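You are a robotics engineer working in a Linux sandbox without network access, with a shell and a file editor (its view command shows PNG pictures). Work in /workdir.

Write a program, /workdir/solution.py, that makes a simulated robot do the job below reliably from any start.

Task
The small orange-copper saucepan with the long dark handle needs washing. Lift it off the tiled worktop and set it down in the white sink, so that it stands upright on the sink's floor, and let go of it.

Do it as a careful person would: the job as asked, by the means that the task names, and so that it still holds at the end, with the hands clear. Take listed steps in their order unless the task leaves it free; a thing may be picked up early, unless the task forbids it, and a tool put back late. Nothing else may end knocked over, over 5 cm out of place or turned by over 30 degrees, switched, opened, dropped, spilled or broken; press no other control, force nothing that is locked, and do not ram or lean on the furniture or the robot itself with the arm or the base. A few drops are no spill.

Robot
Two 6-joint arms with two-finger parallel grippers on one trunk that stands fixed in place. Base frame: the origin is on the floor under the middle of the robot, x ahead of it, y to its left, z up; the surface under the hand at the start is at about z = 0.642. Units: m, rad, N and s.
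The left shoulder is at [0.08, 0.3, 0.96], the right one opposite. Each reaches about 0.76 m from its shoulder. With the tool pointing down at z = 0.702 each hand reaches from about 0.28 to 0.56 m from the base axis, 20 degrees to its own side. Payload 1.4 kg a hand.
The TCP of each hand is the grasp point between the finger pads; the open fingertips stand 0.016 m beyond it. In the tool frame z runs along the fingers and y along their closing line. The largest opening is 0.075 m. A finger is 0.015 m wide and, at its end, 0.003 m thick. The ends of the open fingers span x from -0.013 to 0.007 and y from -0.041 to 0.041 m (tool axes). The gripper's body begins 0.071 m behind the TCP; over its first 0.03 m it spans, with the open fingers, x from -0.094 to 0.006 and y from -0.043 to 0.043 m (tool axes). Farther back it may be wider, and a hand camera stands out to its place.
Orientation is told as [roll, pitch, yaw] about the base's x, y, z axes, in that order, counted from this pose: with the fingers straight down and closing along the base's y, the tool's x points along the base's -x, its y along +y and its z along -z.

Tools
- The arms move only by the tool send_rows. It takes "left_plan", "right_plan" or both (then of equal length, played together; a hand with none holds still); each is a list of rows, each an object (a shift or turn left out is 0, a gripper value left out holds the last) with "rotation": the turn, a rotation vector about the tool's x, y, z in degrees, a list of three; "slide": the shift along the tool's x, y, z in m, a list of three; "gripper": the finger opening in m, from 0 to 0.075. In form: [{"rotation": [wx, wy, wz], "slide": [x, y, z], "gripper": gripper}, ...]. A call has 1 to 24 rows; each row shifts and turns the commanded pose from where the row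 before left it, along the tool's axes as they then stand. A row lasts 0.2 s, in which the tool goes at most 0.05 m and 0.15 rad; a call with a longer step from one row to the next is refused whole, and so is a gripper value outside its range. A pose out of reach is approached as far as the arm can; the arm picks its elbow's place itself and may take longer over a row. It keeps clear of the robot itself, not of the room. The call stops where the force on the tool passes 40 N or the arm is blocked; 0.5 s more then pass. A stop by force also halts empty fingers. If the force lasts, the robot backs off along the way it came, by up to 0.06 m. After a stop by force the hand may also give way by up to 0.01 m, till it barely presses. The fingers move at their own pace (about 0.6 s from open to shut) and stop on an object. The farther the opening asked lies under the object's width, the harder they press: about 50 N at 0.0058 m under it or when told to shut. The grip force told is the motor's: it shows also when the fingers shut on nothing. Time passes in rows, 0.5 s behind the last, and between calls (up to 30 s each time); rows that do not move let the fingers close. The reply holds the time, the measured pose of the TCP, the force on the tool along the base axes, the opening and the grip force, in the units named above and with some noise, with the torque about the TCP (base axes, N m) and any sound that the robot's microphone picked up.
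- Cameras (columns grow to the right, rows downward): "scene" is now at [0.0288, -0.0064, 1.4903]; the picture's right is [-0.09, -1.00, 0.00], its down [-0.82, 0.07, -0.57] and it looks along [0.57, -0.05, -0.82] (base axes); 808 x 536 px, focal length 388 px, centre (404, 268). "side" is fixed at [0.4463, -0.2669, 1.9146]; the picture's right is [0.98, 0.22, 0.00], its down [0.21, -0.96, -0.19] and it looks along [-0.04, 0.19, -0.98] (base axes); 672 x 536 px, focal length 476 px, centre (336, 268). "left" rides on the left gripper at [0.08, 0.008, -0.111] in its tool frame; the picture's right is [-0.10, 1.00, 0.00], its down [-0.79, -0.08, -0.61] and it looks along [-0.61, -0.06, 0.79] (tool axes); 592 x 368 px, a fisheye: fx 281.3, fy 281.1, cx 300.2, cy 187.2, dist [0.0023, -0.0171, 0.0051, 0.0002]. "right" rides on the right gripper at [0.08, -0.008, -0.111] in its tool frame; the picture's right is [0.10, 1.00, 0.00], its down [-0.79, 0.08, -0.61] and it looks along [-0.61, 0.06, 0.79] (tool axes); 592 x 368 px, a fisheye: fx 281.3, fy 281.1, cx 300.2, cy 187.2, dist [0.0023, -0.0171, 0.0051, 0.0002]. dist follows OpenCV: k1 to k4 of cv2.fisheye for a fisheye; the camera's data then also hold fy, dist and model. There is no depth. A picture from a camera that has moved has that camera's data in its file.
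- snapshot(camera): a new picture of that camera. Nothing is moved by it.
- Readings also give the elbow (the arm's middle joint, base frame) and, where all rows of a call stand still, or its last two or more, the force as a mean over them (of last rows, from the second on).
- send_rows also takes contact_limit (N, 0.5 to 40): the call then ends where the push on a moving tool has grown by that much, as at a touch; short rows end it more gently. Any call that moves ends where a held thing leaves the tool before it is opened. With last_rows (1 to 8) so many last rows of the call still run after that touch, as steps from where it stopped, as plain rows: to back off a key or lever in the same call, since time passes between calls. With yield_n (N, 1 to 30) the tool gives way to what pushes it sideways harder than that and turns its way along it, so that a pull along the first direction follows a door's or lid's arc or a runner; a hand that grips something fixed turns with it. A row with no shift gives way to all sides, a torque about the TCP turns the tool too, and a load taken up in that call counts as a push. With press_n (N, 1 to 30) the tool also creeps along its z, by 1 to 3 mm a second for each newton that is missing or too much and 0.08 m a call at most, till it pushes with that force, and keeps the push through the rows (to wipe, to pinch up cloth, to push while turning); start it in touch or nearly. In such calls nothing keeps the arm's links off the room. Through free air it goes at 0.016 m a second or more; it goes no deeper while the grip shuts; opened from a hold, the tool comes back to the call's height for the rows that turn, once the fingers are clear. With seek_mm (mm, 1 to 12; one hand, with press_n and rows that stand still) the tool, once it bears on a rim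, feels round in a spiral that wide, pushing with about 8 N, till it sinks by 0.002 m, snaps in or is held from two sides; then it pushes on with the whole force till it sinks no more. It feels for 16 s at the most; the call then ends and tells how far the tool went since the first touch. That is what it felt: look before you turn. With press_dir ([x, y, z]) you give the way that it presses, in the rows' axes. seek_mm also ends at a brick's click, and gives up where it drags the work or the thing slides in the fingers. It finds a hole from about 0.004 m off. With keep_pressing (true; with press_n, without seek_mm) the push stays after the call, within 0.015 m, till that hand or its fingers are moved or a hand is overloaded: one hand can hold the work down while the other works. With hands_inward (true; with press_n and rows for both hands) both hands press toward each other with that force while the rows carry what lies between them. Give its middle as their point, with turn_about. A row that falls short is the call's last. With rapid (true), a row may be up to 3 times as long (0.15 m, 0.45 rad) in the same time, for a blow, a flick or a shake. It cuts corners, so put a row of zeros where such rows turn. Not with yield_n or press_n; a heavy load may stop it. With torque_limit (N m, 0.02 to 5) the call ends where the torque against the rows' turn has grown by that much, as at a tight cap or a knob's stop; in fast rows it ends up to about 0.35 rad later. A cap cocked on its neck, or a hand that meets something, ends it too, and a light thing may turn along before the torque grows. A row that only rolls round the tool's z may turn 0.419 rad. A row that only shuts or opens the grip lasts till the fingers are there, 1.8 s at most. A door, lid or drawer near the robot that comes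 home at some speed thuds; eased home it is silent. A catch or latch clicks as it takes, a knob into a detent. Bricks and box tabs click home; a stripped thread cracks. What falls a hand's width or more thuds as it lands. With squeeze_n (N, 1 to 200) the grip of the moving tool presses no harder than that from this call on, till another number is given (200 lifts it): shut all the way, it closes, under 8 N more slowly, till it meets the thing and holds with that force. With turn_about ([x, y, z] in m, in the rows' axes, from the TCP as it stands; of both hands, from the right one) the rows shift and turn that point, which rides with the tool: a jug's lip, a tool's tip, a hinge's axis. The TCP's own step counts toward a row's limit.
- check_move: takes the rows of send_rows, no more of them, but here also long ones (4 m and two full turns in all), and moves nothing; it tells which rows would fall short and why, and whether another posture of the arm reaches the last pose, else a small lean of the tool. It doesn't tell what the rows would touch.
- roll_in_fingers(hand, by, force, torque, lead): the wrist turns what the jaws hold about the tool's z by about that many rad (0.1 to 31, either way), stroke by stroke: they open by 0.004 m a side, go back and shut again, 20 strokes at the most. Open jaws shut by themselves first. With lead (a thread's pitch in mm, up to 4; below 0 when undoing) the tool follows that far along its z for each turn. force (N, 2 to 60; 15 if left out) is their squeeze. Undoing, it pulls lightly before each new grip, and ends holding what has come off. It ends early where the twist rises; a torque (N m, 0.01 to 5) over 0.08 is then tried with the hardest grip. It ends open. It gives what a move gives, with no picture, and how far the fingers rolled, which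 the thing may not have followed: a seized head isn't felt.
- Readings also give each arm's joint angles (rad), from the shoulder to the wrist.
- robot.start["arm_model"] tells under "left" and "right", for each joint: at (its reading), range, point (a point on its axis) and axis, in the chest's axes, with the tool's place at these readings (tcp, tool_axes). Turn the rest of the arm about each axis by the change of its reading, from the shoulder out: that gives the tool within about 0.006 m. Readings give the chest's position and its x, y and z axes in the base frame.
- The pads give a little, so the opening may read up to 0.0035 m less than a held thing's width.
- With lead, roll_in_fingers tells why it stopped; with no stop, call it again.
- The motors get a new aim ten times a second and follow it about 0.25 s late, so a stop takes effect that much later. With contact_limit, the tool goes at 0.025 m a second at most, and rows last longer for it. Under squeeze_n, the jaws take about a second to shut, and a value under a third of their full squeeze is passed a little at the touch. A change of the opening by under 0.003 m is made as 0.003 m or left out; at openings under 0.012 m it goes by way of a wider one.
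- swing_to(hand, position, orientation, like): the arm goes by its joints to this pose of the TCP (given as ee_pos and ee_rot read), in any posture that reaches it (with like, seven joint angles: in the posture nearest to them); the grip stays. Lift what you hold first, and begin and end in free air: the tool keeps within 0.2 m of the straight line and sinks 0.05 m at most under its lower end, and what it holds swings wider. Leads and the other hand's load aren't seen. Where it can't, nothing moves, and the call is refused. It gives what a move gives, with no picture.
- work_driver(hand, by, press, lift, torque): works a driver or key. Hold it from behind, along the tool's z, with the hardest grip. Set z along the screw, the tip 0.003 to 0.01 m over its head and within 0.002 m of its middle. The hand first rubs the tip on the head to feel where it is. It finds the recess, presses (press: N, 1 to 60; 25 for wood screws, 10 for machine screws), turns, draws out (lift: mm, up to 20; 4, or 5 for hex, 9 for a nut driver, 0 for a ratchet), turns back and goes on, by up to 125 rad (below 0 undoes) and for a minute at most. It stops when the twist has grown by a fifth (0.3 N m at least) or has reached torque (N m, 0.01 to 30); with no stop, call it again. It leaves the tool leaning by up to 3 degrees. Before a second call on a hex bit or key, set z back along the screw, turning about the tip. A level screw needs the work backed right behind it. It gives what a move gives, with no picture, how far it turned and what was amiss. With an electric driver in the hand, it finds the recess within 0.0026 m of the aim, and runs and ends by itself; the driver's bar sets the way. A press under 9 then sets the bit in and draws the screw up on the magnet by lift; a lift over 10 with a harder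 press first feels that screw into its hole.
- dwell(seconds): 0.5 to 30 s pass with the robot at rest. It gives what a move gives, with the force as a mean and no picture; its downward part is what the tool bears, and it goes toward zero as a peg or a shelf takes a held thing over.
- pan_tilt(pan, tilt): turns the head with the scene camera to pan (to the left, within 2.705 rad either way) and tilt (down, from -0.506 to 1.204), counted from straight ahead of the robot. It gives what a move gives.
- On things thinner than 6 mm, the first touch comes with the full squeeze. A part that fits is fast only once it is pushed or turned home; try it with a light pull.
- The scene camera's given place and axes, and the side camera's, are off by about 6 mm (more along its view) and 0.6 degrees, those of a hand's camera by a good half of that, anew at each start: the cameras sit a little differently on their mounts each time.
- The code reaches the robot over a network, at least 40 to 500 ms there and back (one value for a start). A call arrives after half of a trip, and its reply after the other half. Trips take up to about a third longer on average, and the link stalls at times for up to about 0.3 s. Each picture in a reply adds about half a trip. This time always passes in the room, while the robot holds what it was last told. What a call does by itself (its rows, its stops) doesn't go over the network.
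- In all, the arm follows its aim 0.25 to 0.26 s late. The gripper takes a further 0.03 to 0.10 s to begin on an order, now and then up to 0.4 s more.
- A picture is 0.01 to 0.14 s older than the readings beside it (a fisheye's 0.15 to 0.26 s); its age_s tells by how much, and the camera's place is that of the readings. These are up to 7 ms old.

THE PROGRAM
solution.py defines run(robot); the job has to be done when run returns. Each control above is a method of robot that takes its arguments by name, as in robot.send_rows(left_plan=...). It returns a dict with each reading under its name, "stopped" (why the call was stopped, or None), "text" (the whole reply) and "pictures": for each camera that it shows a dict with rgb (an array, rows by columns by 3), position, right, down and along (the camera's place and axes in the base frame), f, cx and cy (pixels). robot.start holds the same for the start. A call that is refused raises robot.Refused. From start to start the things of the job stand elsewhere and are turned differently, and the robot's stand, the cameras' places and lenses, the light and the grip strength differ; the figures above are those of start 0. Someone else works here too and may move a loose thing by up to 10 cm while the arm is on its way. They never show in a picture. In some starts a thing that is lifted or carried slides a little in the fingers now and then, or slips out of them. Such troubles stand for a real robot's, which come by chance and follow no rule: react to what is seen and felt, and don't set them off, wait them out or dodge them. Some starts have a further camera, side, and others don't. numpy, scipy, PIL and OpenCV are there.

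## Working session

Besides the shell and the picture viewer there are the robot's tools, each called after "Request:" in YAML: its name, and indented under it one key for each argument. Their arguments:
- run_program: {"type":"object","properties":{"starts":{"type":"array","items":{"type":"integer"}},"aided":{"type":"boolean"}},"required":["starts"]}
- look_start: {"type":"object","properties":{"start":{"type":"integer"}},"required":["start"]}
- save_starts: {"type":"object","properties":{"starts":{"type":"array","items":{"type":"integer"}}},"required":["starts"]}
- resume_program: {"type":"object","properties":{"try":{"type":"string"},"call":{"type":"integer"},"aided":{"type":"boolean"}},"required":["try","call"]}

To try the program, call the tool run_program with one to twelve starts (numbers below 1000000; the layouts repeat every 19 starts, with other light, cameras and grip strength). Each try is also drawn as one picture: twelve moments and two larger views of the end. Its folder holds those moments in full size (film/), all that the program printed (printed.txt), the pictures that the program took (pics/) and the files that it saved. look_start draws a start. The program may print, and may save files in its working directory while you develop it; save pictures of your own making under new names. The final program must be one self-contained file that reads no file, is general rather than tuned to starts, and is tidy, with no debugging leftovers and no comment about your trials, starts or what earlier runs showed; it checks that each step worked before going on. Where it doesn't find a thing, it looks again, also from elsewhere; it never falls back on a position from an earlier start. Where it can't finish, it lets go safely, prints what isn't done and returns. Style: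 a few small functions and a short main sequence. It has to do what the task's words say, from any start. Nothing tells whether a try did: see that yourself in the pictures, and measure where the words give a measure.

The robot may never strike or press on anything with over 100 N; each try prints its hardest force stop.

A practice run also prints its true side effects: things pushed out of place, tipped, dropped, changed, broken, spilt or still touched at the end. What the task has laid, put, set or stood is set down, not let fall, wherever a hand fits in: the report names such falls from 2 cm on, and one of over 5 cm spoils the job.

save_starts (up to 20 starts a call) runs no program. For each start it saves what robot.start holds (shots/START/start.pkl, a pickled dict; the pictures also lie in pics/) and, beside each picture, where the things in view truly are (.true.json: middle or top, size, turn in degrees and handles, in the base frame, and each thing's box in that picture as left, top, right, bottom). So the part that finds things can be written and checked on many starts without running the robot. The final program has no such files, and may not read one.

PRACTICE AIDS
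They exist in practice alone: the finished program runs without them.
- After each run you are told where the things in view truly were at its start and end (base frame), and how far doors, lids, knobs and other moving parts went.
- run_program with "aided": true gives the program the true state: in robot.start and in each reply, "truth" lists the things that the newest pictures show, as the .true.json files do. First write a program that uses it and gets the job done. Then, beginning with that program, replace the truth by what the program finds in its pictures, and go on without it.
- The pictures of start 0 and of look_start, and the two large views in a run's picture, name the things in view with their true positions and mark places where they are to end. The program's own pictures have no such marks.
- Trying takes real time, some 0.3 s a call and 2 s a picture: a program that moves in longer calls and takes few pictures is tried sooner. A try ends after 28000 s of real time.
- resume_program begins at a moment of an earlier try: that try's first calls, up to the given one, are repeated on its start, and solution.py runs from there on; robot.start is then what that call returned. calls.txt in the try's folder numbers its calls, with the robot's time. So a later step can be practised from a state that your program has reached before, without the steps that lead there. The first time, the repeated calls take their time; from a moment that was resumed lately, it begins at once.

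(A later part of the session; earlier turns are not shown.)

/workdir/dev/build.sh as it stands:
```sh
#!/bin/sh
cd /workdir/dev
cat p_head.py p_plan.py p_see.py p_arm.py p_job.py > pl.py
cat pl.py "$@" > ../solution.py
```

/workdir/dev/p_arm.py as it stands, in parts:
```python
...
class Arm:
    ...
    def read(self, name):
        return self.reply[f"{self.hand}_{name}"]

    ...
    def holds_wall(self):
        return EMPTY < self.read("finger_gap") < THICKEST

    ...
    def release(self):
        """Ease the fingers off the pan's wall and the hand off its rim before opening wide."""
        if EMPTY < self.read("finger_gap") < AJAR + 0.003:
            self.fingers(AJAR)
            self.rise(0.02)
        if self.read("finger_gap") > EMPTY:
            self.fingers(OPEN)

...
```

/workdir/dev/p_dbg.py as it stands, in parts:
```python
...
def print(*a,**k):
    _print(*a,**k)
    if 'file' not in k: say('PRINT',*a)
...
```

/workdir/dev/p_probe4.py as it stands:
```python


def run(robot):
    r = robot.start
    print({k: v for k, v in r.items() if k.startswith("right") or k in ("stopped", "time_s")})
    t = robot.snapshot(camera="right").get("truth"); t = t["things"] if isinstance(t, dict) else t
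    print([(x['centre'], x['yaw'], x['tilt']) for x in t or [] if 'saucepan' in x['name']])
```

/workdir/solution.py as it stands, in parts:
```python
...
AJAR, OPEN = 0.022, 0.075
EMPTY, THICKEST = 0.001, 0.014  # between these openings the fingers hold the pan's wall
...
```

```bash
cd /workdir/dev; python3 - <<'EOF'
def sub(f,a,b):
    s=open(f).read(); assert s.count(a)==1,(f,a,s.count(a)); open(f,'w').write(s.replace(a,b))
sub('p_arm.py','''        if EMPTY < self.read("finger_gap") < AJAR + 0.003:
''','''        if self.holds_wall():
''')
EOF
./build.sh; cp ../solution.py final_v4.py; diff final_v3.py final_v4.py; python3 -m pyflakes ../solution.py 2>&1 | head; awk 'length>100' ../solution.py
```

```text
46c46
< OPEN = 0.075
---
> AJAR, OPEN = 0.022, 0.075
457a458,467
> def persistent(step):
>     """Where the arm is stopped in this step, it goes on from there, twice at the most."""
>     def tries(arm):
>         for _ in range(2):
>             with suppress(Trouble):
>                 return step(arm)
>         return step(arm)
>     return tries
> 
> 
544a555,563
>     @persistent
>     def release(self):
>         """Ease the fingers off the pan's wall and the hand off its rim before opening wide."""
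>         if self.holds_wall():
>             self.fingers(AJAR)
>             self.rise(0.02)
>         if self.read("finger_gap") > EMPTY:
>             self.fingers(OPEN)
> 
549a569
>     @persistent
670,671c690
<     if arm.read("finger_gap") > EMPTY:
<         arm.fingers(OPEN)
---
>     arm.release()
674c693
<             arm.move(hover_pose(arm.aim), pace=0.015)
---
>             arm.move(hover_pose(arm.aim, 0.8), pace=0.015)
python3.13: No module named pyflakes
```

Request:
run_program:
  starts: [400,401,402,403,404,405,406,407,408,409,410,411]

```text
start 400: the program ran to its end; ended at 182 s after 91 calls; force stops 0; side effects: none; picture: runs/039_start400/film.png
truly, at the start (base frame, m): small copper saucepan middle [0.452, 0.223, 0.915], turned 175.0 degrees; kitchen sink inside top [0.568, -0.3, 0.642], turned -90.0 degrees; toaster browning dial middle [0.592, 0.42, 0.898], turned to 100.0 degrees (shut 0.0, open 250.0); odds and ends drawer middle [0.523, 0.389, 0.68], slid to 0.0 (shut 0.0, open 0.328); toaster lever middle [0.701, 0.45, 0.986], slid to -0.0 (shut 0.0, open 0.076); toaster middle [0.732, 0.45, 0.955], turned -90.0 degrees; kettle switch middle [0.623, 0.763, 0.898], turned to 0.0 degrees (shut 0.0, open 14.0)
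truly, at the end (base frame, m): small copper saucepan middle [0.617, -0.326, 0.697], turned -91.0 degrees; kitchen sink inside top [0.568, -0.3, 0.642], turned -90.0 degrees
truly, parts that move: toaster browning dial turns from 0 (shut) to 250 (open) degrees: 100 at the start, 100 to 100 on the way, 100 at the end; odds and ends drawer slides from 0 (shut) to 328 (open) mm: 0 at the start, 0 to 0 on the way, 0 at the end; toaster lever slides from 0 (shut) to 76 (open) mm: -0 at the start, -0 to -0 on the way, -0 at the end; kettle switch turns from 0 (shut) to 14 (open) degrees: 0 at the start, 0 to 0 on the way, 0 at the end; second tap spout turns from 0 (shut) to 60 (open) degrees: 0 at the start, 0 to 0 on the way, 0 at the end; second hot tap turns from 0 (shut) to 85 (open) degrees: 0 at the start, 0 to 0 on the way, 0 at the end; second cold tap turns from 0 (shut) to 85 (open) degrees: 0 at the start, 0 to 0 on the way, 0 at the end; sink cupboard left door turns from 0 (shut) to 100 (open) degrees: 0 at the start, 0 to 0 on the way, 0 at the end
The saucepan stands upright in the sink.

start 401: the program ran to its end; ended at 159 s after 67 calls; force stops 0; side effects: none; picture: runs/039_start401/film.png
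truly, at the start (base frame, m): small copper saucepan middle [0.591, 0.215, 0.915], turned -120.0 degrees; kitchen sink inside top [0.568, -0.25, 0.642], turned -90.0 degrees; toaster browning dial middle [0.592, 0.47, 0.898], turned to 100.0 degrees (shut 0.0, open 250.0); odds and ends drawer middle [0.523, 0.439, 0.68], slid to 0.0 (shut 0.0, open 0.328); toaster cancel button middle [0.595, 0.53, 0.898], slid to -0.0 (shut 0.0, open 0.002); toaster lever middle [0.701, 0.5, 0.986], slid to -0.0 (shut 0.0, open 0.076); toaster middle [0.732, 0.5, 0.955], turned -90.0 degrees
truly, at the end (base frame, m): small copper saucepan middle [0.625, -0.277, 0.697], turned -87.0 degrees; kitchen sink inside top [0.568, -0.25, 0.642], turned -90.0 degrees; toaster cancel button middle [0.595, 0.53, 0.898], slid to -0.0 (shut 0.0, open 0.002)
truly, parts that move: toaster browning dial turns from 0 (shut) to 250 (open) degrees: 100 at the start, 100 to 100 on the way, 100 at the end; odds and ends drawer slides from 0 (shut) to 328 (open) mm: 0 at the start, 0 to 0 on the way, 0 at the end; toaster cancel button slides from 0 (shut) to 2 (open) mm: -0 at the start, -0 to -0 on the way, -0 at the end; toaster lever slides from 0 (shut) to 76 (open) mm: -0 at the start, -0 to -0 on the way, -0 at the end; second tap spout turns from 0 (shut) to 60 (open) degrees: 0 at the start, 0 to 0 on the way, 0 at the end; second hot tap turns from 0 (shut) to 85 (open) degrees: 0 at the start, 0 to 0 on the way, 0 at the end; second cold tap turns from 0 (shut) to 85 (open) degrees: 0 at the start, 0 to 0 on the way, 0 at the end; sink cupboard left door turns from 0 (shut) to 100 (open) degrees: 0 at the start, 0 to 0 on the way, 0 at the end
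The saucepan stands upright in the sink.

start 402: the program ran to its end; ended at 126 s after 64 calls; force stops 0; side effects: none; picture: runs/039_start402/film.png
truly, at the start (base frame, m): small copper saucepan middle [0.338, 0.217, 0.915], turned -92.0 degrees; kitchen sink inside top [0.518, -0.3, 0.642], turned -90.0 degrees; toaster browning dial middle [0.542, 0.42, 0.898], turned to 100.0 degrees (shut 0.0, open 250.0); toaster cancel button middle [0.545, 0.48, 0.898], slid to -0.0 (shut 0.0, open 0.002); odds and ends drawer middle [0.473, 0.389, 0.68], slid to 0.0 (shut 0.0, open 0.328); toaster lever middle [0.651, 0.45, 0.986], slid to -0.0 (shut 0.0, open 0.076); toaster middle [0.682, 0.45, 0.955], turned -90.0 degrees; toaster cord middle [0.866, 0.326, 0.879]; second tap spout middle [0.717, -0.3, 1.142], turned to 0.0 degrees (shut 0.0, open 60.0); second hot tap middle [0.795, -0.21, 0.976], turned to 0.0 degrees (shut 0.0, open 85.0); second cold tap middle [0.795, -0.39, 0.976], turned to 0.0 degrees (shut 0.0, open 85.0)
truly, at the end (base frame, m): small copper saucepan middle [0.529, -0.27, 0.697], turned -100.0 degrees; kitchen sink inside top [0.518, -0.3, 0.642], turned -90.0 degrees; toaster cancel button middle [0.545, 0.48, 0.898], slid to -0.0 (shut 0.0, open 0.002); toaster browning dial middle [0.542, 0.42, 0.898], turned to 100.0 degrees (shut 0.0, open 250.0)
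truly, parts that move: toaster browning dial turns from 0 (shut) to 250 (open) degrees: 100 at the start, 100 to 100 on the way, 100 at the end; toaster cancel button slides from 0 (shut) to 2 (open) mm: -0 at the start, -0 to -0 on the way, -0 at the end; odds and ends drawer slides from 0 (shut) to 328 (open) mm: 0 at the start, 0 to 0 on the way, 0 at the end; toaster lever slides from 0 (shut) to 76 (open) mm: -0 at the start, -0 to -0 on the way, -0 at the end; second tap spout turns from 0 (shut) to 60 (open) degrees: 0 at the start, 0 to 0 on the way, 0 at the end; second hot tap turns from 0 (shut) to 85 (open) degrees: 0 at the start, 0 to 0 on the way, 0 at the end; second cold tap turns from 0 (shut) to 85 (open) degrees: 0 at the start, 0 to 0 on the way, 0 at the end; kettle switch turns from 0 (shut) to 14 (open) degrees: 0 at the start, 0 to 0 on the way, 0 at the end
The saucepan stands upright in the sink.

start 403: the program ran to its end; ended at 94 s after 37 calls; force stops 0; side effects: none; picture: runs/039_start403/film.png
truly, at the start (base frame, m): small copper saucepan middle [0.503, 0.062, 0.915], turned -77.0 degrees; kitchen sink inside top [0.568, -0.4, 0.642], turned -90.0 degrees; toaster browning dial middle [0.592, 0.32, 0.898], turned to 100.0 degrees (shut 0.0, open 250.0); odds and ends drawer middle [0.523, 0.289, 0.68], slid to 0.0 (shut 0.0, open 0.328); toaster lever middle [0.701, 0.35, 0.986], slid to -0.0 (shut 0.0, open 0.076); toaster middle [0.732, 0.35, 0.955], turned -90.0 degrees; kettle switch middle [0.623, 0.663, 0.898], turned to 0.0 degrees (shut 0.0, open 14.0)
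truly, at the end (base frame, m): small copper saucepan middle [0.603, -0.324, 0.697], turned -97.0 degrees; kitchen sink inside top [0.568, -0.4, 0.642], turned -90.0 degrees
truly, parts that move: toaster browning dial turns from 0 (shut) to 250 (open) degrees: 100 at the start, 100 to 100 on the way, 100 at the end; odds and ends drawer slides from 0 (shut) to 328 (open) mm: 0 at the start, 0 to 0 on the way, 0 at the end; toaster lever slides from 0 (shut) to 76 (open) mm: -0 at the start, -0 to -0 on the way, -0 at the end; kettle switch turns from 0 (shut) to 14 (open) degrees: 0 at the start, 0 to 0 on the way, 0 at the end; second tap spout turns from 0 (shut) to 60 (open) degrees: 0 at the start, 0 to 0 on the way, 0 at the end; second hot tap turns from 0 (shut) to 85 (open) degrees: 0 at the start, 0 to 0 on the way, 0 at the end; sink cupboard left door turns from 0 (shut) to 100 (open) degrees: 0 at the start, 0 to 0 on the way, 0 at the end; second cold tap turns from 0 (shut) to 85 (open) degrees: 0 at the start, 0 to 0 on the way, 0 at the end
The saucepan stands upright in the sink.

start 404: the program ran to its end; ended at 169 s after 74 calls; force stops 0; side effects: none; picture: runs/039_start404/film.png
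truly, at the start (base frame, m): small copper saucepan middle [0.422, 0.324, 0.915], turned 63.0 degrees; kitchen sink inside top [0.568, -0.25, 0.642], turned -90.0 degrees; toaster browning dial middle [0.592, 0.47, 0.898], turned to 100.0 degrees (shut 0.0, open 250.0); toaster cancel button middle [0.595, 0.53, 0.898], slid to -0.0 (shut 0.0, open 0.002); odds and ends drawer middle [0.523, 0.439, 0.68], slid to 0.0 (shut 0.0, open 0.328); toaster lever middle [0.701, 0.5, 0.986], slid to -0.0 (shut 0.0, open 0.076); toaster middle [0.732, 0.5, 0.955], turned -90.0 degrees; toaster cord middle [0.916, 0.376, 0.879]
truly, at the end (base frame, m): small copper saucepan middle [0.61, -0.285, 0.697], turned -91.0 degrees; kitchen sink inside top [0.568, -0.25, 0.642], turned -90.0 degrees
truly, parts that move: toaster browning dial turns from 0 (shut) to 250 (open) degrees: 100 at the start, 100 to 100 on the way, 100 at the end; toaster cancel button slides from 0 (shut) to 2 (open) mm: -0 at the start, -0 to -0 on the way, -0 at the end; odds and ends drawer slides from 0 (shut) to 328 (open) mm: 0 at the start, 0 to 0 on the way, 0 at the end; toaster lever slides from 0 (shut) to 76 (open) mm: -0 at the start, -0 to -0 on the way, -0 at the end; second tap spout turns from 0 (shut) to 60 (open) degrees: 0 at the start, 0 to 0 on the way, 0 at the end; second cold tap turns from 0 (shut) to 85 (open) degrees: 0 at the start, 0 to 0 on the way, 0 at the end; second hot tap turns from 0 (shut) to 85 (open) degrees: 0 at the start, 0 to 0 on the way, 0 at the end; sink cupboard left door turns from 0 (shut) to 100 (open) degrees: 0 at the start, 0 to 0 on the way, 0 at the end
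Starting afresh: the pan is not where it was.
The saucepan stands upright in the sink.

start 405: the program ran to its end; ended at 123 s after 64 calls; force stops 0; side effects: none; picture: runs/039_start405/film.png
truly, at the start (base frame, m): small copper saucepan middle [0.378, 0.168, 0.915], turned -113.0 degrees; kitchen sink inside top [0.518, -0.3, 0.642], turned -90.0 degrees; toaster browning dial middle [0.542, 0.42, 0.898], turned to 100.0 degrees (shut 0.0, open 250.0); toaster cancel button middle [0.545, 0.48, 0.898], slid to -0.0 (shut 0.0, open 0.002); odds and ends drawer middle [0.473, 0.389, 0.68], slid to 0.0 (shut 0.0, open 0.328); toaster lever middle [0.651, 0.45, 0.986], slid to -0.0 (shut 0.0, open 0.076); toaster middle [0.682, 0.45, 0.955], turned -90.0 degrees; toaster cord middle [0.866, 0.326, 0.879]; second tap spout middle [0.717, -0.3, 1.142], turned to 0.0 degrees (shut 0.0, open 60.0); second hot tap middle [0.795, -0.21, 0.976], turned to 0.0 degrees (shut 0.0, open 85.0); second cold tap middle [0.795, -0.39, 0.976], turned to 0.0 degrees (shut 0.0, open 85.0); plug middle [0.792, -0.139, 0.885], turned -90.0 degrees; toaster plug middle [0.946, 0.3, 0.985], turned -90.0 degrees
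truly, at the end (base frame, m): small copper saucepan middle [0.515, -0.285, 0.697], turned -111.0 degrees; kitchen sink inside top [0.518, -0.3, 0.642], turned -90.0 degrees; toaster cancel button middle [0.545, 0.48, 0.898], slid to -0.0 (shut 0.0, open 0.002); toaster browning dial middle [0.542, 0.42, 0.898], turned to 100.0 degrees (shut 0.0, open 250.0)
truly, parts that move: toaster browning dial turns from 0 (shut) to 250 (open) degrees: 100 at the start, 100 to 100 on the way, 100 at the end; toaster cancel button slides from 0 (shut) to 2 (open) mm: -0 at the start, -0 to -0 on the way, -0 at the end; odds and ends drawer slides from 0 (shut) to 328 (open) mm: 0 at the start, 0 to 0 on the way, 0 at the end; toaster lever slides from 0 (shut) to 76 (open) mm: -0 at the start, -0 to -0 on the way, -0 at the end; second tap spout turns from 0 (shut) to 60 (open) degrees: 0 at the start, 0 to 0 on the way, 0 at the end; second hot tap turns from 0 (shut) to 85 (open) degrees: 0 at the start, 0 to 0 on the way, 0 at the end; second cold tap turns from 0 (shut) to 85 (open) degrees: 0 at the start, 0 to 0 on the way, 0 at the end; sink cupboard left door turns from 0 (shut) to 100 (open) degrees: 0 at the start, 0 to 0 on the way, 0 at the end
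The saucepan stands upright in the sink.

start 406: the program ran to its end; ended at 113 s after 46 calls; force stops 0; side effects: none; picture: runs/039_start406/film.png
truly, at the start (base frame, m): small copper saucepan middle [0.548, 0.159, 0.915], turned -27.0 degrees; kitchen sink inside top [0.518, -0.35, 0.642], turned -90.0 degrees; toaster browning dial middle [0.542, 0.37, 0.898], turned to 100.0 degrees (shut 0.0, open 250.0); odds and ends drawer middle [0.473, 0.339, 0.68], slid to 0.0 (shut 0.0, open 0.328); toaster cancel button middle [0.545, 0.43, 0.898], slid to -0.0 (shut 0.0, open 0.002); toaster lever middle [0.651, 0.4, 0.986], slid to -0.0 (shut 0.0, open 0.076); toaster middle [0.682, 0.4, 0.955], turned -90.0 degrees; second hot tap middle [0.795, -0.26, 0.976], turned to 0.0 degrees (shut 0.0, open 85.0); second tap spout middle [0.717, -0.35, 1.142], turned to 0.0 degrees (shut 0.0, open 60.0); second cold tap middle [0.795, -0.44, 0.976], turned to 0.0 degrees (shut 0.0, open 85.0); plug middle [0.792, -0.096, 0.885], turned -90.0 degrees
truly, at the end (base frame, m): small copper saucepan middle [0.556, -0.301, 0.697], turned -105.0 degrees; kitchen sink inside top [0.518, -0.35, 0.642], turned -90.0 degrees; toaster cancel button middle [0.545, 0.43, 0.898], slid to -0.0 (shut 0.0, open 0.002); toaster browning dial middle [0.542, 0.37, 0.898], turned to 100.0 degrees (shut 0.0, open 250.0)
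truly, parts that move: toaster browning dial turns from 0 (shut) to 250 (open) degrees: 100 at the start, 100 to 100 on the way, 100 at the end; odds and ends drawer slides from 0 (shut) to 328 (open) mm: 0 at the start, 0 to 0 on the way, 0 at the end; toaster cancel button slides from 0 (shut) to 2 (open) mm: -0 at the start, -0 to -0 on the way, -0 at the end; toaster lever slides from 0 (shut) to 76 (open) mm: -0 at the start, -0 to -0 on the way, -0 at the end; second hot tap turns from 0 (shut) to 85 (open) degrees: 0 at the start, 0 to 0 on the way, 0 at the end; second tap spout turns from 0 (shut) to 60 (open) degrees: 0 at the start, 0 to 0 on the way, 0 at the end; second cold tap turns from 0 (shut) to 85 (open) degrees: 0 at the start, 0 to 0 on the way, 0 at the end; kettle switch turns from 0 (shut) to 14 (open) degrees: 0 at the start, 0 to 0 on the way, 0 at the end
Starting afresh: the pan is not where it was.
The saucepan stands upright in the sink.

start 407: the program ran to its end; ended at 332 s after 147 calls; force stops 0; side effects: none; picture: runs/039_start407/film.png
truly, at the start (base frame, m): small copper saucepan middle [0.452, 0.359, 0.915], turned 159.0 degrees; kitchen sink inside top [0.568, -0.2, 0.642], turned -90.0 degrees; toaster browning dial middle [0.592, 0.52, 0.898], turned to 100.0 degrees (shut 0.0, open 250.0); odds and ends drawer middle [0.523, 0.489, 0.68], slid to 0.0 (shut 0.0, open 0.328); toaster lever middle [0.701, 0.55, 0.986], slid to -0.0 (shut 0.0, open 0.076); kettle switch middle [0.623, 0.863, 0.898], turned to 0.0 degrees (shut 0.0, open 14.0)
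truly, at the end (base frame, m): small copper saucepan middle [0.617, -0.254, 0.697], turned -85.0 degrees; kitchen sink inside top [0.568, -0.2, 0.642], turned -90.0 degrees; toaster browning dial middle [0.592, 0.52, 0.898], turned to 100.0 degrees (shut 0.0, open 250.0); toaster cancel button middle [0.595, 0.58, 0.898], slid to -0.0 (shut 0.0, open 0.002)
truly, parts that move: toaster browning dial turns from 0 (shut) to 250 (open) degrees: 100 at the start, 100 to 100 on the way, 100 at the end; odds and ends drawer slides from 0 (shut) to 328 (open) mm: 0 at the start, 0 to 0 on the way, 0 at the end; toaster lever slides from 0 (shut) to 76 (open) mm: -0 at the start, -0 to -0 on the way, -0 at the end; kettle switch turns from 0 (shut) to 14 (open) degrees: 0 at the start, 0 to 0 on the way, 0 at the end; second tap spout turns from 0 (shut) to 60 (open) degrees: 0 at the start, 0 to 0 on the way, 0 at the end; second cold tap turns from 0 (shut) to 85 (open) degrees: 0 at the start, 0 to 0 on the way, 0 at the end; toaster cancel button slides from 0 (shut) to 2 (open) mm: -0 at the start, -0 to -0 on the way, -0 at the end; second hot tap turns from 0 (shut) to 85 (open) degrees: 0 at the start, 0 to 0 on the way, 0 at the end
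Starting afresh: the pan is not where it was.
Starting afresh: the pan slid in the fingers.
Starting afresh: stopped in row 2 (right hand): the arm was blocked; the commanded pose is now the measured one.
The saucepan stands upright in the sink.

start 408: the program ran to its end; ended at 140 s after 63 calls; force stops 0; side effects: none; picture: runs/039_start408/film.png
truly, at the start (base frame, m): small copper saucepan middle [0.398, 0.359, 0.915], turned -115.0 degrees; kitchen sink inside top [0.518, -0.25, 0.642], turned -90.0 degrees; toaster browning dial middle [0.542, 0.47, 0.898], turned to 100.0 degrees (shut 0.0, open 250.0); odds and ends drawer middle [0.473, 0.439, 0.68], slid to 0.0 (shut 0.0, open 0.328); kettle switch middle [0.573, 0.813, 0.898], turned to 0.0 degrees (shut 0.0, open 14.0); second cold tap middle [0.795, -0.34, 0.976], turned to 0.0 degrees (shut 0.0, open 85.0); toaster lever middle [0.651, 0.5, 0.986], slid to -0.0 (shut 0.0, open 0.076); second tap spout middle [0.717, -0.25, 1.142], turned to 0.0 degrees (shut 0.0, open 60.0); tea towel drawer middle [0.473, 0.886, 0.68], slid to -0.0 (shut 0.0, open 0.328); second hot tap middle [0.795, -0.16, 0.976], turned to 0.0 degrees (shut 0.0, open 85.0); toaster middle [0.682, 0.5, 0.955], turned -90.0 degrees
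truly, at the end (base frame, m): small copper saucepan middle [0.493, -0.247, 0.697], turned -108.0 degrees; kitchen sink inside top [0.518, -0.25, 0.642], turned -90.0 degrees; toaster cancel button middle [0.545, 0.53, 0.898], slid to -0.0 (shut 0.0, open 0.002); toaster browning dial middle [0.542, 0.47, 0.898], turned to 100.0 degrees (shut 0.0, open 250.0)
truly, parts that move: toaster browning dial turns from 0 (shut) to 250 (open) degrees: 100 at the start, 100 to 100 on the way, 100 at the end; odds and ends drawer slides from 0 (shut) to 328 (open) mm: 0 at the start, 0 to 0 on the way, 0 at the end; kettle switch turns from 0 (shut) to 14 (open) degrees: 0 at the start, 0 to 0 on the way, 0 at the end; second cold tap turns from 0 (shut) to 85 (open) degrees: 0 at the start, 0 to 0 on the way, 0 at the end; toaster lever slides from 0 (shut) to 76 (open) mm: -0 at the start, -0 to -0 on the way, -0 at the end; second tap spout turns from 0 (shut) to 60 (open) degrees: 0 at the start, 0 to 0 on the way, 0 at the end; tea towel drawer slides from 0 (shut) to 328 (open) mm: -0 at the start, -0 to -0 on the way, -0 at the end; second hot tap turns from 0 (shut) to 85 (open) degrees: 0 at the start, 0 to 0 on the way, 0 at the end
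The saucepan stands upright in the sink.

start 409: the program ran to its end; ended at 140 s after 67 calls; force stops 0; side effects: none; picture: runs/039_start409/film.png
truly, at the start (base frame, m): small copper saucepan middle [0.488, 0.219, 0.915], turned -87.0 degrees; kitchen sink inside top [0.518, -0.25, 0.642], turned -90.0 degrees; toaster browning dial middle [0.542, 0.47, 0.898], turned to 100.0 degrees (shut 0.0, open 250.0); odds and ends drawer middle [0.473, 0.439, 0.68], slid to 0.0 (shut 0.0, open 0.328); toaster cancel button middle [0.545, 0.53, 0.898], slid to -0.0 (shut 0.0, open 0.002); second cold tap middle [0.795, -0.34, 0.976], turned to 0.0 degrees (shut 0.0, open 85.0); toaster lever middle [0.651, 0.5, 0.986], slid to -0.0 (shut 0.0, open 0.076); second tap spout middle [0.717, -0.25, 1.142], turned to 0.0 degrees (shut 0.0, open 60.0); toaster middle [0.682, 0.5, 0.955], turned -90.0 degrees; second hot tap middle [0.795, -0.16, 0.976], turned to 0.0 degrees (shut 0.0, open 85.0); plug middle [0.792, -0.092, 0.885], turned -90.0 degrees
truly, at the end (base frame, m): small copper saucepan middle [0.515, -0.234, 0.697], turned -121.0 degrees; kitchen sink inside top [0.518, -0.25, 0.642], turned -90.0 degrees; toaster cancel button middle [0.545, 0.53, 0.898], slid to -0.0 (shut 0.0, open 0.002); toaster browning dial middle [0.542, 0.47, 0.898], turned to 100.0 degrees (shut 0.0, open 250.0)
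truly, parts that move: toaster browning dial turns from 0 (shut) to 250 (open) degrees: 100 at the start, 100 to 100 on the way, 100 at the end; odds and ends drawer slides from 0 (shut) to 328 (open) mm: 0 at the start, 0 to 0 on the way, 0 at the end; toaster cancel button slides from 0 (shut) to 2 (open) mm: -0 at the start, -0 to -0 on the way, -0 at the end; second cold tap turns from 0 (shut) to 85 (open) degrees: 0 at the start, 0 to 0 on the way, 0 at the end; toaster lever slides from 0 (shut) to 76 (open) mm: -0 at the start, -0 to -0 on the way, -0 at the end; second tap spout turns from 0 (shut) to 60 (open) degrees: 0 at the start, 0 to 0 on the way, 0 at the end; second hot tap turns from 0 (shut) to 85 (open) degrees: 0 at the start, 0 to 0 on the way, 0 at the end; sink cupboard left door turns from 0 (shut) to 100 (open) degrees: 0 at the start, 0 to 0 on the way, 0 at the end
The saucepan stands upright in the sink.

start 410: the program ran to its end; ended at 168 s after 93 calls; force stops 0; side effects: none; picture: runs/039_start410/film.png
truly, at the start (base frame, m): small copper saucepan middle [0.447, 0.133, 0.915], turned -177.0 degrees; kitchen sink inside top [0.568, -0.4, 0.642], turned -90.0 degrees; toaster browning dial middle [0.592, 0.32, 0.898], turned to 100.0 degrees (shut 0.0, open 250.0); odds and ends drawer middle [0.523, 0.289, 0.68], slid to 0.0 (shut 0.0, open 0.328); toaster lever middle [0.701, 0.35, 0.986], slid to -0.0 (shut 0.0, open 0.076); toaster middle [0.732, 0.35, 0.955], turned -90.0 degrees; kettle switch middle [0.623, 0.663, 0.898], turned to 0.0 degrees (shut 0.0, open 14.0)
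truly, at the end (base frame, m): small copper saucepan middle [0.545, -0.376, 0.697], turned -109.0 degrees; kitchen sink inside top [0.568, -0.4, 0.642], turned -90.0 degrees
truly, parts that move: toaster browning dial turns from 0 (shut) to 250 (open) degrees: 100 at the start, 100 to 100 on the way, 100 at the end; odds and ends drawer slides from 0 (shut) to 328 (open) mm: 0 at the start, 0 to 0 on the way, 0 at the end; toaster lever slides from 0 (shut) to 76 (open) mm: -0 at the start, -0 to -0 on the way, -0 at the end; kettle switch turns from 0 (shut) to 14 (open) degrees: 0 at the start, 0 to 0 on the way, 0 at the end; second tap spout turns from 0 (shut) to 60 (open) degrees: 0 at the start, 0 to 0 on the way, 0 at the end; second hot tap turns from 0 (shut) to 85 (open) degrees: 0 at the start, 0 to 0 on the way, 0 at the end; toaster cancel button slides from 0 (shut) to 2 (open) mm: -0 at the start, -0 to -0 on the way, -0 at the end; second cold tap turns from 0 (shut) to 85 (open) degrees: 0 at the start, 0 to 0 on the way, 0 at the end
The saucepan stands upright in the sink.

start 411: the program ran to its end; ended at 164 s after 73 calls; force stops 0; side effects: none; picture: runs/039_start411/film.png
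truly, at the start (base frame, m): small copper saucepan middle [0.445, 0.165, 0.915], turned -149.0 degrees; kitchen sink inside top [0.568, -0.3, 0.642], turned -90.0 degrees; toaster browning dial middle [0.592, 0.42, 0.898], turned to 100.0 degrees (shut 0.0, open 250.0); odds and ends drawer middle [0.523, 0.389, 0.68], slid to 0.0 (shut 0.0, open 0.328); toaster cancel button middle [0.595, 0.48, 0.898], slid to -0.0 (shut 0.0, open 0.002); toaster lever middle [0.701, 0.45, 0.986], slid to -0.0 (shut 0.0, open 0.076); second tap spout middle [0.767, -0.3, 1.142], turned to 0.0 degrees (shut 0.0, open 60.0)
truly, at the end (base frame, m): small copper saucepan middle [0.619, -0.228, 0.697], turned -93.0 degrees; kitchen sink inside top [0.568, -0.3, 0.642], turned -90.0 degrees
truly, parts that move: toaster browning dial turns from 0 (shut) to 250 (open) degrees: 100 at the start, 100 to 100 on the way, 100 at the end; odds and ends drawer slides from 0 (shut) to 328 (open) mm: 0 at the start, 0 to 0 on the way, 0 at the end; toaster cancel button slides from 0 (shut) to 2 (open) mm: -0 at the start, -0 to -0 on the way, -0 at the end; toaster lever slides from 0 (shut) to 76 (open) mm: -0 at the start, -0 to -0 on the way, -0 at the end; second tap spout turns from 0 (shut) to 60 (open) degrees: 0 at the start, 0 to 0 on the way, 0 at the end; sink cupboard left door turns from 0 (shut) to 100 (open) degrees: 0 at the start, 0 to 0 on the way, 0 at the end; second hot tap turns from 0 (shut) to 85 (open) degrees: 0 at the start, 0 to 0 on the way, 0 at the end; second cold tap turns from 0 (shut) to 85 (open) degrees: 0 at the start, 0 to 0 on the way, 0 at the end
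Starting afresh: the pan is not where it was.
The saucepan stands upright in the sink.
```

```bash
cd /workdir; cat > dev/ends.py <<'EOF'
import sys,glob
from PIL import Image, ImageDraw
ds=sorted(glob.glob(f'/workdir/runs/{sys.argv[1]}_start*'))
W,H=400,250
s=Image.new('RGB',(4*W,((len(ds)+3)//4)*H))
for i,d in enumerate(ds):
    im=Image.open(sorted(glob.glob(d+'/film/*.png'))[-1]).convert('RGB').resize((W,H))
    ImageDraw.Draw(im).text((20,4),d.split('/')[-1],fill='yellow')
    s.paste(im,((i%4)*W,(i//4)*H))
s.save('/workdir/dev/ends.png')
EOF
python3 dev/ends.py 039; awk '{printf "%s:%s:%s  ", $1,$2,substr($4,1,4)} END {print ""}' runs/039_start407/calls.txt
```

```text
1:1.8:send  2:5.5:send  3:7.2:send  4:9.4:send  5:13.7:send  6:15.3:send  7:16.9:pan_  8:17.4:snap  9:28.1:pan_  10:28.6:snap  11:34.1:send  12:36.4:send  13:37.0:snap  14:40.1:send  15:44.4:send  16:46.0:send  17:47.6:pan_  18:48.1:snap  19:55.3:send  20:58.0:send  21:58.5:snap  22:61.3:send  23:61.9:snap  24:65.3:send  25:65.8:snap  26:69.3:send  27:71.4:send  28:72.9:send  29:74.6:send  30:75.1:snap  31:77.8:send  32:79.1:send  33:80.9:send  34:82.3:send  35:84.3:send  36:86.7:send  37:91.8:send  38:93.5:send  39:95.1:pan_  40:95.7:snap  41:102.6:send  42:105.6:send  43:106.1:snap  44:109.6:send  45:110.1:snap  46:113.8:send  47:114.4:snap  48:117.0:send  49:119.2:send  50:120.7:send  51:122.3:send  52:123.7:send  53:124.2:snap  54:130.1:send  55:132.2:send  56:133.4:send  57:134.7:send  58:136.0:send  59:137.9:send  60:139.4:send  61:141.4:send  62:143.6:send  63:149.4:send  64:150.9:send  65:152.5:send  66:154.0:pan_  67:154.6:snap  68:164.5:send  69:167.8:send  70:168.3:snap  71:171.0:send  72:171.6:snap  73:175.7:send  74:176.3:snap  75:179.3:send  76:181.5:send  77:183.1:send  78:185.0:send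  79:186.8:send  80:188.8:send  81:190.4:send  82:191.7:send  83:193.5:send  84:195.0:send  85:197.1:send  86:199.3:send  87:205.2:send  88:208.2:send  89:209.9:send  90:211.5:pan_  91:212.0:snap  92:218.5:send  93:220.4:send  94:220.9:snap  95:223.8:send  96:224.3:snap  97:228.1:send  98:228.6:snap  99:231.3:send  100:233.3:send  101:235.0:send  102:236.9:send  103:238.1:send  104:238.6:snap  105:241.7:send  106:243.8:send  107:245.2:send  108:246.5:send  109:247.7:send  110:249.7:send  111:251.2:send  112:253.1:send  113:255.3:send  114:256.6:send  115:260.9:send  116:262.5:send  117:264.1:pan_  118:264.6:snap  119:273.8:send  120:277.0:send  121:277.6:snap  122:280.0:send  123:280.5:snap  124:284.4:send  125:284.9:snap  126:287.8:send  127:289.8:send  128:291.5:send  129:293.3:send  130:294.9:send  131:296.4:send  132:296.9:snap  133:303.1:send  134:305.4:send  135:306.6:send  136:307.9:send  137:309.2:send  138:310.4:send  139:312.1:send  140:313.6:send  141:316.1:send  142:318.5:send  143:321.8:send  144:327.4:send  145:329.1:send  146:330.6:pan_  147:331.1:snap  
```

View /workdir/dev/ends.png

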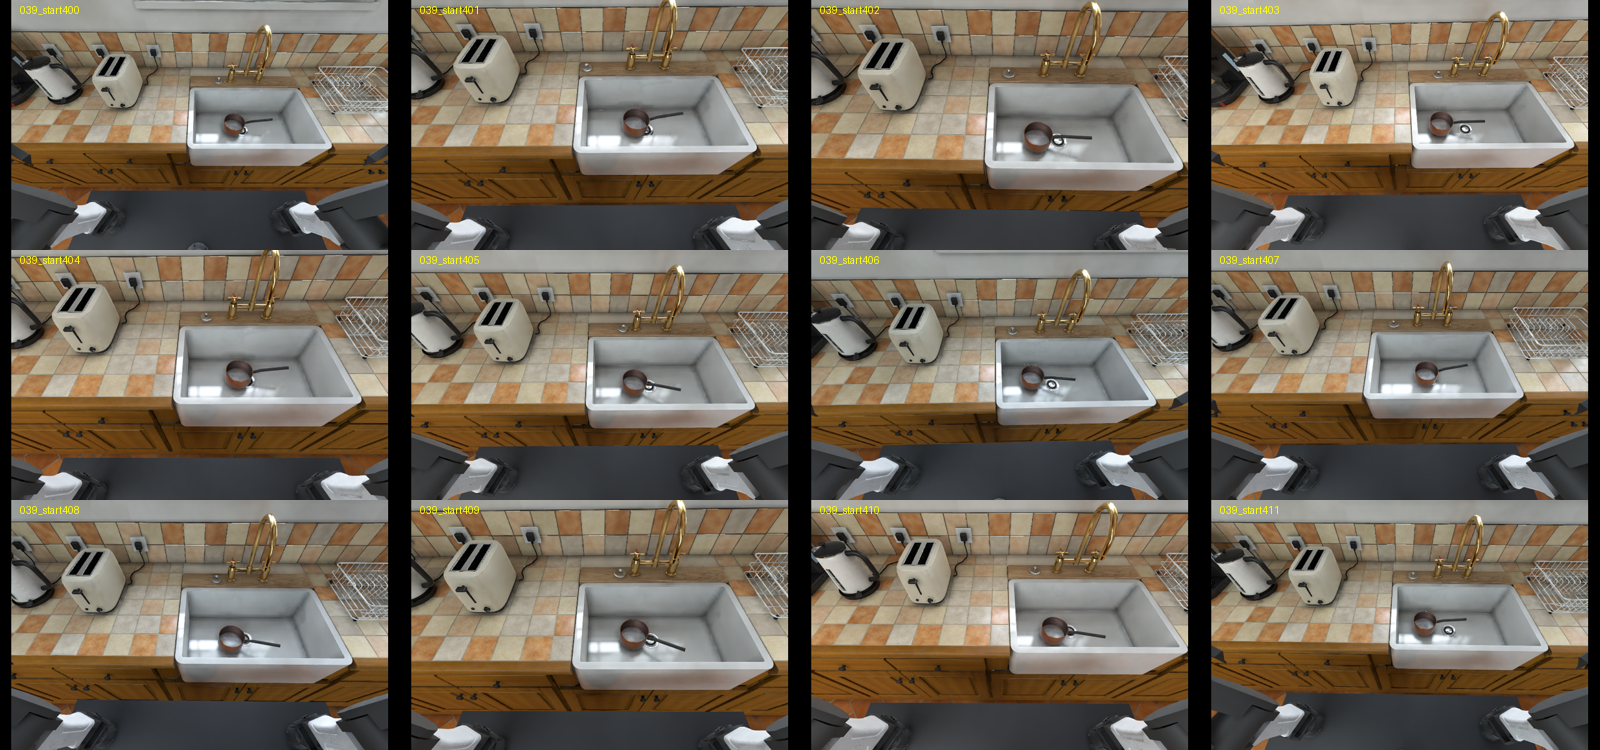

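View /workdir/runs/039_start407/film.png

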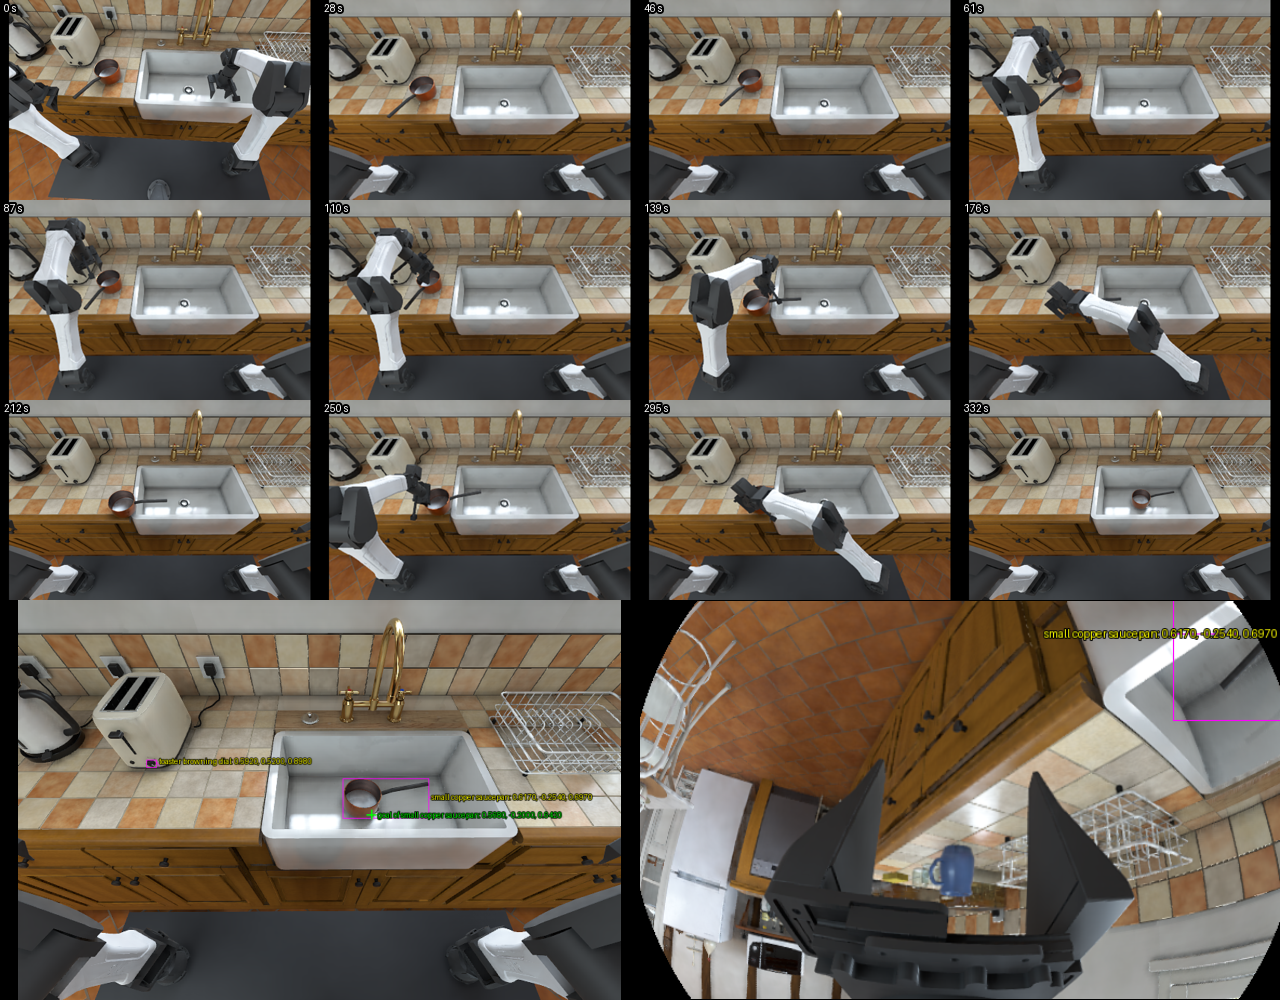

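```bash
cd /workdir/dev; ./build.sh p_probe4.py; grep -l "blocked" ../runs/*/log.txt 2>/dev/null | head -20; grep -h "blocked" ../runs/*/log.txt | cut -c1-230 | head -20
```

```text
(no output)
```

Request:
resume_program:
  try: "039_start407"
  call: 76
  aided: true

```text
start 407: the program ran to its end; ended at 182 s after 1 calls; force stops 0; side effects: milk pan is still touched; picture: runs/040_start407/film.png
truly, at the start (base frame, m): small copper saucepan middle [0.452, 0.359, 0.915], turned 159.0 degrees; kitchen sink inside top [0.568, -0.2, 0.642], turned -90.0 degrees; toaster browning dial middle [0.592, 0.52, 0.898], turned to 100.0 degrees (shut 0.0, open 250.0); odds and ends drawer middle [0.523, 0.489, 0.68], slid to 0.0 (shut 0.0, open 0.328); toaster lever middle [0.701, 0.55, 0.986], slid to -0.0 (shut 0.0, open 0.076); kettle switch middle [0.623, 0.863, 0.898], turned to 0.0 degrees (shut 0.0, open 14.0)
truly, at the end (base frame, m): small copper saucepan middle [0.409, 0.136, 0.919], turned -103.0 degrees; kitchen sink inside top [0.568, -0.2, 0.642], turned -90.0 degrees; toaster browning dial middle [0.592, 0.52, 0.898], turned to 100.0 degrees (shut 0.0, open 250.0); odds and ends drawer middle [0.523, 0.489, 0.68], slid to 0.0 (shut 0.0, open 0.328); toaster lever middle [0.701, 0.55, 0.986], slid to -0.0 (shut 0.0, open 0.076)
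truly, parts that move: toaster browning dial turns from 0 (shut) to 250 (open) degrees: 100 at the start, 100 to 100 on the way, 100 at the end; odds and ends drawer slides from 0 (shut) to 328 (open) mm: 0 at the start, 0 to 0 on the way, 0 at the end; toaster lever slides from 0 (shut) to 76 (open) mm: -0 at the start, -0 to -0 on the way, -0 at the end; kettle switch turns from 0 (shut) to 14 (open) degrees: 0 at the start, 0 to 0 on the way, 0 at the end; second tap spout turns from 0 (shut) to 60 (open) degrees: 0 at the start, 0 to 0 on the way, 0 at the end; second cold tap turns from 0 (shut) to 85 (open) degrees: 0 at the start, 0 to 0 on the way, 0 at the end
{'stopped': None, 'time_s': 181.5, 'right_ee_pos': [0.3762, 0.2717, 0.9152], 'right_ee_rot': [0.018, -0.942, 0.918], 'right_contact_force': [2.1, 4.9, 0.7], 'right_mean force': [2.93, 5.11, 1.92], 'right_moment': [-0.01, 0.34, 0.03], 'right_finger_gap': 0.0105, 'right_gripper_force': 55.9, 'right_joint angles': [1.089, 0.949, 0.0, 0.948, 0.307, 1.693, 0.101], 'right_elbow': [0.1691, -0.0921, 1.1141], "right joints allow a turn about the tool's z of": [1.92, -2.094]}
[([0.409, 0.136, 0.919], -103.0, 5)]
```

Request:
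resume_program:
  try: "039_start407"
  call: 79
  aided: true

```text
start 407: the program ran to its end; ended at 188 s after 1 calls; force stops 0; side effects: milk pan is still touched; picture: runs/041_start407/film.png
truly, at the start (base frame, m): small copper saucepan middle [0.452, 0.359, 0.915], turned 159.0 degrees; kitchen sink inside top [0.568, -0.2, 0.642], turned -90.0 degrees; toaster browning dial middle [0.592, 0.52, 0.898], turned to 100.0 degrees (shut 0.0, open 250.0); odds and ends drawer middle [0.523, 0.489, 0.68], slid to 0.0 (shut 0.0, open 0.328); toaster lever middle [0.701, 0.55, 0.986], slid to -0.0 (shut 0.0, open 0.076); kettle switch middle [0.623, 0.863, 0.898], turned to 0.0 degrees (shut 0.0, open 14.0)
truly, at the end (base frame, m): small copper saucepan middle [0.424, 0.124, 0.941], turned -92.0 degrees; kitchen sink inside top [0.568, -0.2, 0.642], turned -90.0 degrees; toaster browning dial middle [0.592, 0.52, 0.898], turned to 100.0 degrees (shut 0.0, open 250.0); odds and ends drawer middle [0.523, 0.489, 0.68], slid to 0.0 (shut 0.0, open 0.328); toaster cancel button middle [0.595, 0.58, 0.898], slid to -0.0 (shut 0.0, open 0.002); toaster lever middle [0.701, 0.55, 0.986], slid to -0.0 (shut 0.0, open 0.076)
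truly, parts that move: toaster browning dial turns from 0 (shut) to 250 (open) degrees: 100 at the start, 100 to 100 on the way, 100 at the end; odds and ends drawer slides from 0 (shut) to 328 (open) mm: 0 at the start, 0 to 0 on the way, 0 at the end; toaster lever slides from 0 (shut) to 76 (open) mm: -0 at the start, -0 to -0 on the way, -0 at the end; kettle switch turns from 0 (shut) to 14 (open) degrees: 0 at the start, 0 to 0 on the way, 0 at the end; toaster cancel button slides from 0 (shut) to 2 (open) mm: -0 at the start, -0 to -0 on the way, -0 at the end
{'stopped': None, 'time_s': 187.2, 'right_ee_pos': [0.3742, 0.253, 0.9463], 'right_ee_rot': [0.012, -0.874, 0.948], 'right_contact_force': [5.3, 9.7, -7.2], 'right_moment': [0.55, 0.49, 0.01], 'right_finger_gap': 0.0077, 'right_gripper_force': 55.9, 'right_joint angles': [1.07, 0.909, 0.0, 0.853, 0.506, 1.653, 0.079], 'right_elbow': [0.1699, -0.1001, 1.1221], "right joints allow a turn about the tool's z of": [1.92, -2.094]}
[([0.424, 0.124, 0.941], -92.0, 7)]
```

Request:
resume_program:
  try: "039_start407"
  call: 80
  aided: true

```text
start 407: the program ran to its end; ended at 190 s after 1 calls; force stops 0; side effects: milk pan is still touched; picture: runs/042_start407/film.png
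truly, at the start (base frame, m): small copper saucepan middle [0.452, 0.359, 0.915], turned 159.0 degrees; kitchen sink inside top [0.568, -0.2, 0.642], turned -90.0 degrees; toaster browning dial middle [0.592, 0.52, 0.898], turned to 100.0 degrees (shut 0.0, open 250.0); odds and ends drawer middle [0.523, 0.489, 0.68], slid to 0.0 (shut 0.0, open 0.328); toaster lever middle [0.701, 0.55, 0.986], slid to -0.0 (shut 0.0, open 0.076); kettle switch middle [0.623, 0.863, 0.898], turned to 0.0 degrees (shut 0.0, open 14.0)
truly, at the end (base frame, m): small copper saucepan middle [0.411, 0.114, 0.918], turned -93.0 degrees; kitchen sink inside top [0.568, -0.2, 0.642], turned -90.0 degrees; toaster browning dial middle [0.592, 0.52, 0.898], turned to 100.0 degrees (shut 0.0, open 250.0); odds and ends drawer middle [0.523, 0.489, 0.68], slid to 0.0 (shut 0.0, open 0.328); toaster cancel button middle [0.595, 0.58, 0.898], slid to -0.0 (shut 0.0, open 0.002)
truly, parts that move: toaster browning dial turns from 0 (shut) to 250 (open) degrees: 100 at the start, 100 to 100 on the way, 100 at the end; odds and ends drawer slides from 0 (shut) to 328 (open) mm: 0 at the start, 0 to 0 on the way, 0 at the end; toaster lever slides from 0 (shut) to 76 (open) mm: -0 at the start, -0 to -0 on the way, -0 at the end; kettle switch turns from 0 (shut) to 14 (open) degrees: 0 at the start, 0 to 0 on the way, 0 at the end; toaster cancel button slides from 0 (shut) to 2 (open) mm: -0 at the start, -0 to -0 on the way, -0 at the end
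{'stopped': 'stopped in row 2 (right hand): the arm was blocked; the commanded pose is now the measured one', 'time_s': 188.8, 'right_ee_pos': [0.3615, 0.2446, 0.9186], 'right_ee_rot': [0.063, -0.777, 0.906], 'right_contact_force': [1.4, 2.3, -4.7], 'right_moment': [0.55, 0.36, -0.04], 'right_finger_gap': 0.0077, 'right_gripper_force': 55.9, 'right_joint angles': [1.072, 0.937, 0.0, 0.859, 0.569, 1.625, 0.117], 'right_elbow': [0.1709, -0.0961, 1.1161], "right joints allow a turn about the tool's z of": [1.92, -2.094]}
[([0.411, 0.114, 0.918], -93.0, 3)]
```

```bash
cd /workdir; python3 - <<'EOF'
import re,glob,numpy as np
out=[]
for f in sorted(glob.glob('runs/*/log.txt')):
    best=None
    for l in open(f):
        m=re.match(r'\s+t([\d.]+) (\w) \[(.*?)\] e \[(.*?)\] \[(.*?)\] sag \[(.*?)\] \[(.*?)\] Fz (\S+) gap (\S+) (\S+) (.*)',l)
        if m and float(m[9])<.015:
            aim=np.array(m[3].split(),float); s=np.array(m[6].split(),float); a=np.array(m[7].split(),float)
            base=np.array([.06,.3 if m[2]=='l' else -.3])
            row=(round(np.linalg.norm(s)),round(np.linalg.norm(a)),m[2],round(np.linalg.norm(aim[:2]-base),3),aim[2],m[4],f[5:-8])
            if best is None or row>best: best=row
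    if best: out.append(best)
out.sort(reverse=True)
print(len(out))
for r in out[:22]: print(r)
print(np.percentile([r[0] for r in out],[10,50,90]))
EOF
```

```text
48
(210, 47, 'r', np.float64(0.269), np.float64(1.06), '144 153   2', '013_start58')
(166, 35, 'r', np.float64(0.269), np.float64(1.06), '123 112   0', '012_start53')
(164, 35, 'r', np.float64(0.269), np.float64(1.06), '123 108   2', '015_start22')
(101, 16, 'r', np.float64(0.621), np.float64(0.957), '-6 -5 -9', '013_start66')
(79, 17, 'r', np.float64(0.269), np.float64(1.06), '67 41  2', '016_start106')
(79, 13, 'r', np.float64(0.62), np.float64(0.966), ' 0 -7 -2', '012_start46')
(78, 15, 'r', np.float64(0.604), np.float64(0.956), '-6 -6 -7', '010_start45')
(75, 15, 'r', np.float64(0.527), np.float64(0.941), ' -7 -10  -7', '012_start47')
(72, 14, 'r', np.float64(0.556), np.float64(0.967), '-4 -7 -5', '012_start43')
(71, 13, 'r', np.float64(0.568), np.float64(0.959), '-2 -3 -3', '013_start59')
(70, 11, 'r', np.float64(0.569), np.float64(0.948), '-9 -7 -5', '013_start61')
(68, 13, 'r', np.float64(0.551), np.float64(0.956), ' -6 -10  -8', '010_start54')
(68, 12, 'r', np.float64(0.584), np.float64(0.955), ' -5  -1 -13', '007_start26')
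(68, 11, 'r', np.float64(0.62), np.float64(0.966), ' -5  -3 -21', '013_start65')
(65, 12, 'r', np.float64(0.55), np.float64(0.954), '-6 -7 -7', '011_start71')
(65, 12, 'r', np.float64(0.504), np.float64(0.937), '-8 -6 -1', '011_start47')
(65, 9, 'r', np.float64(0.588), np.float64(0.955), '-3 -1 -7', '012_start50')
(64, 11, 'r', np.float64(0.583), np.float64(0.955), '-12  -7 -11', '007_start22')
(64, 11, 'r', np.float64(0.575), np.float64(0.956), ' -4  -5 -21', '013_start62')
(63, 12, 'r', np.float64(0.552), np.float64(0.701), '-15   4  -2', '009_start39')
(62, 11, 'r', np.float64(0.588), np.float64(0.96), '-7 -5 -6', '013_start67')
(62, 11, 'r', np.float64(0.533), np.float64(0.935), '-6 -5  3', '011_start51')
[52.4 61.5 79. ]
```

```bash
cd /workdir/dev; ./build.sh; cmp ../solution.py final_v4.py && echo same
```

```text
same
```

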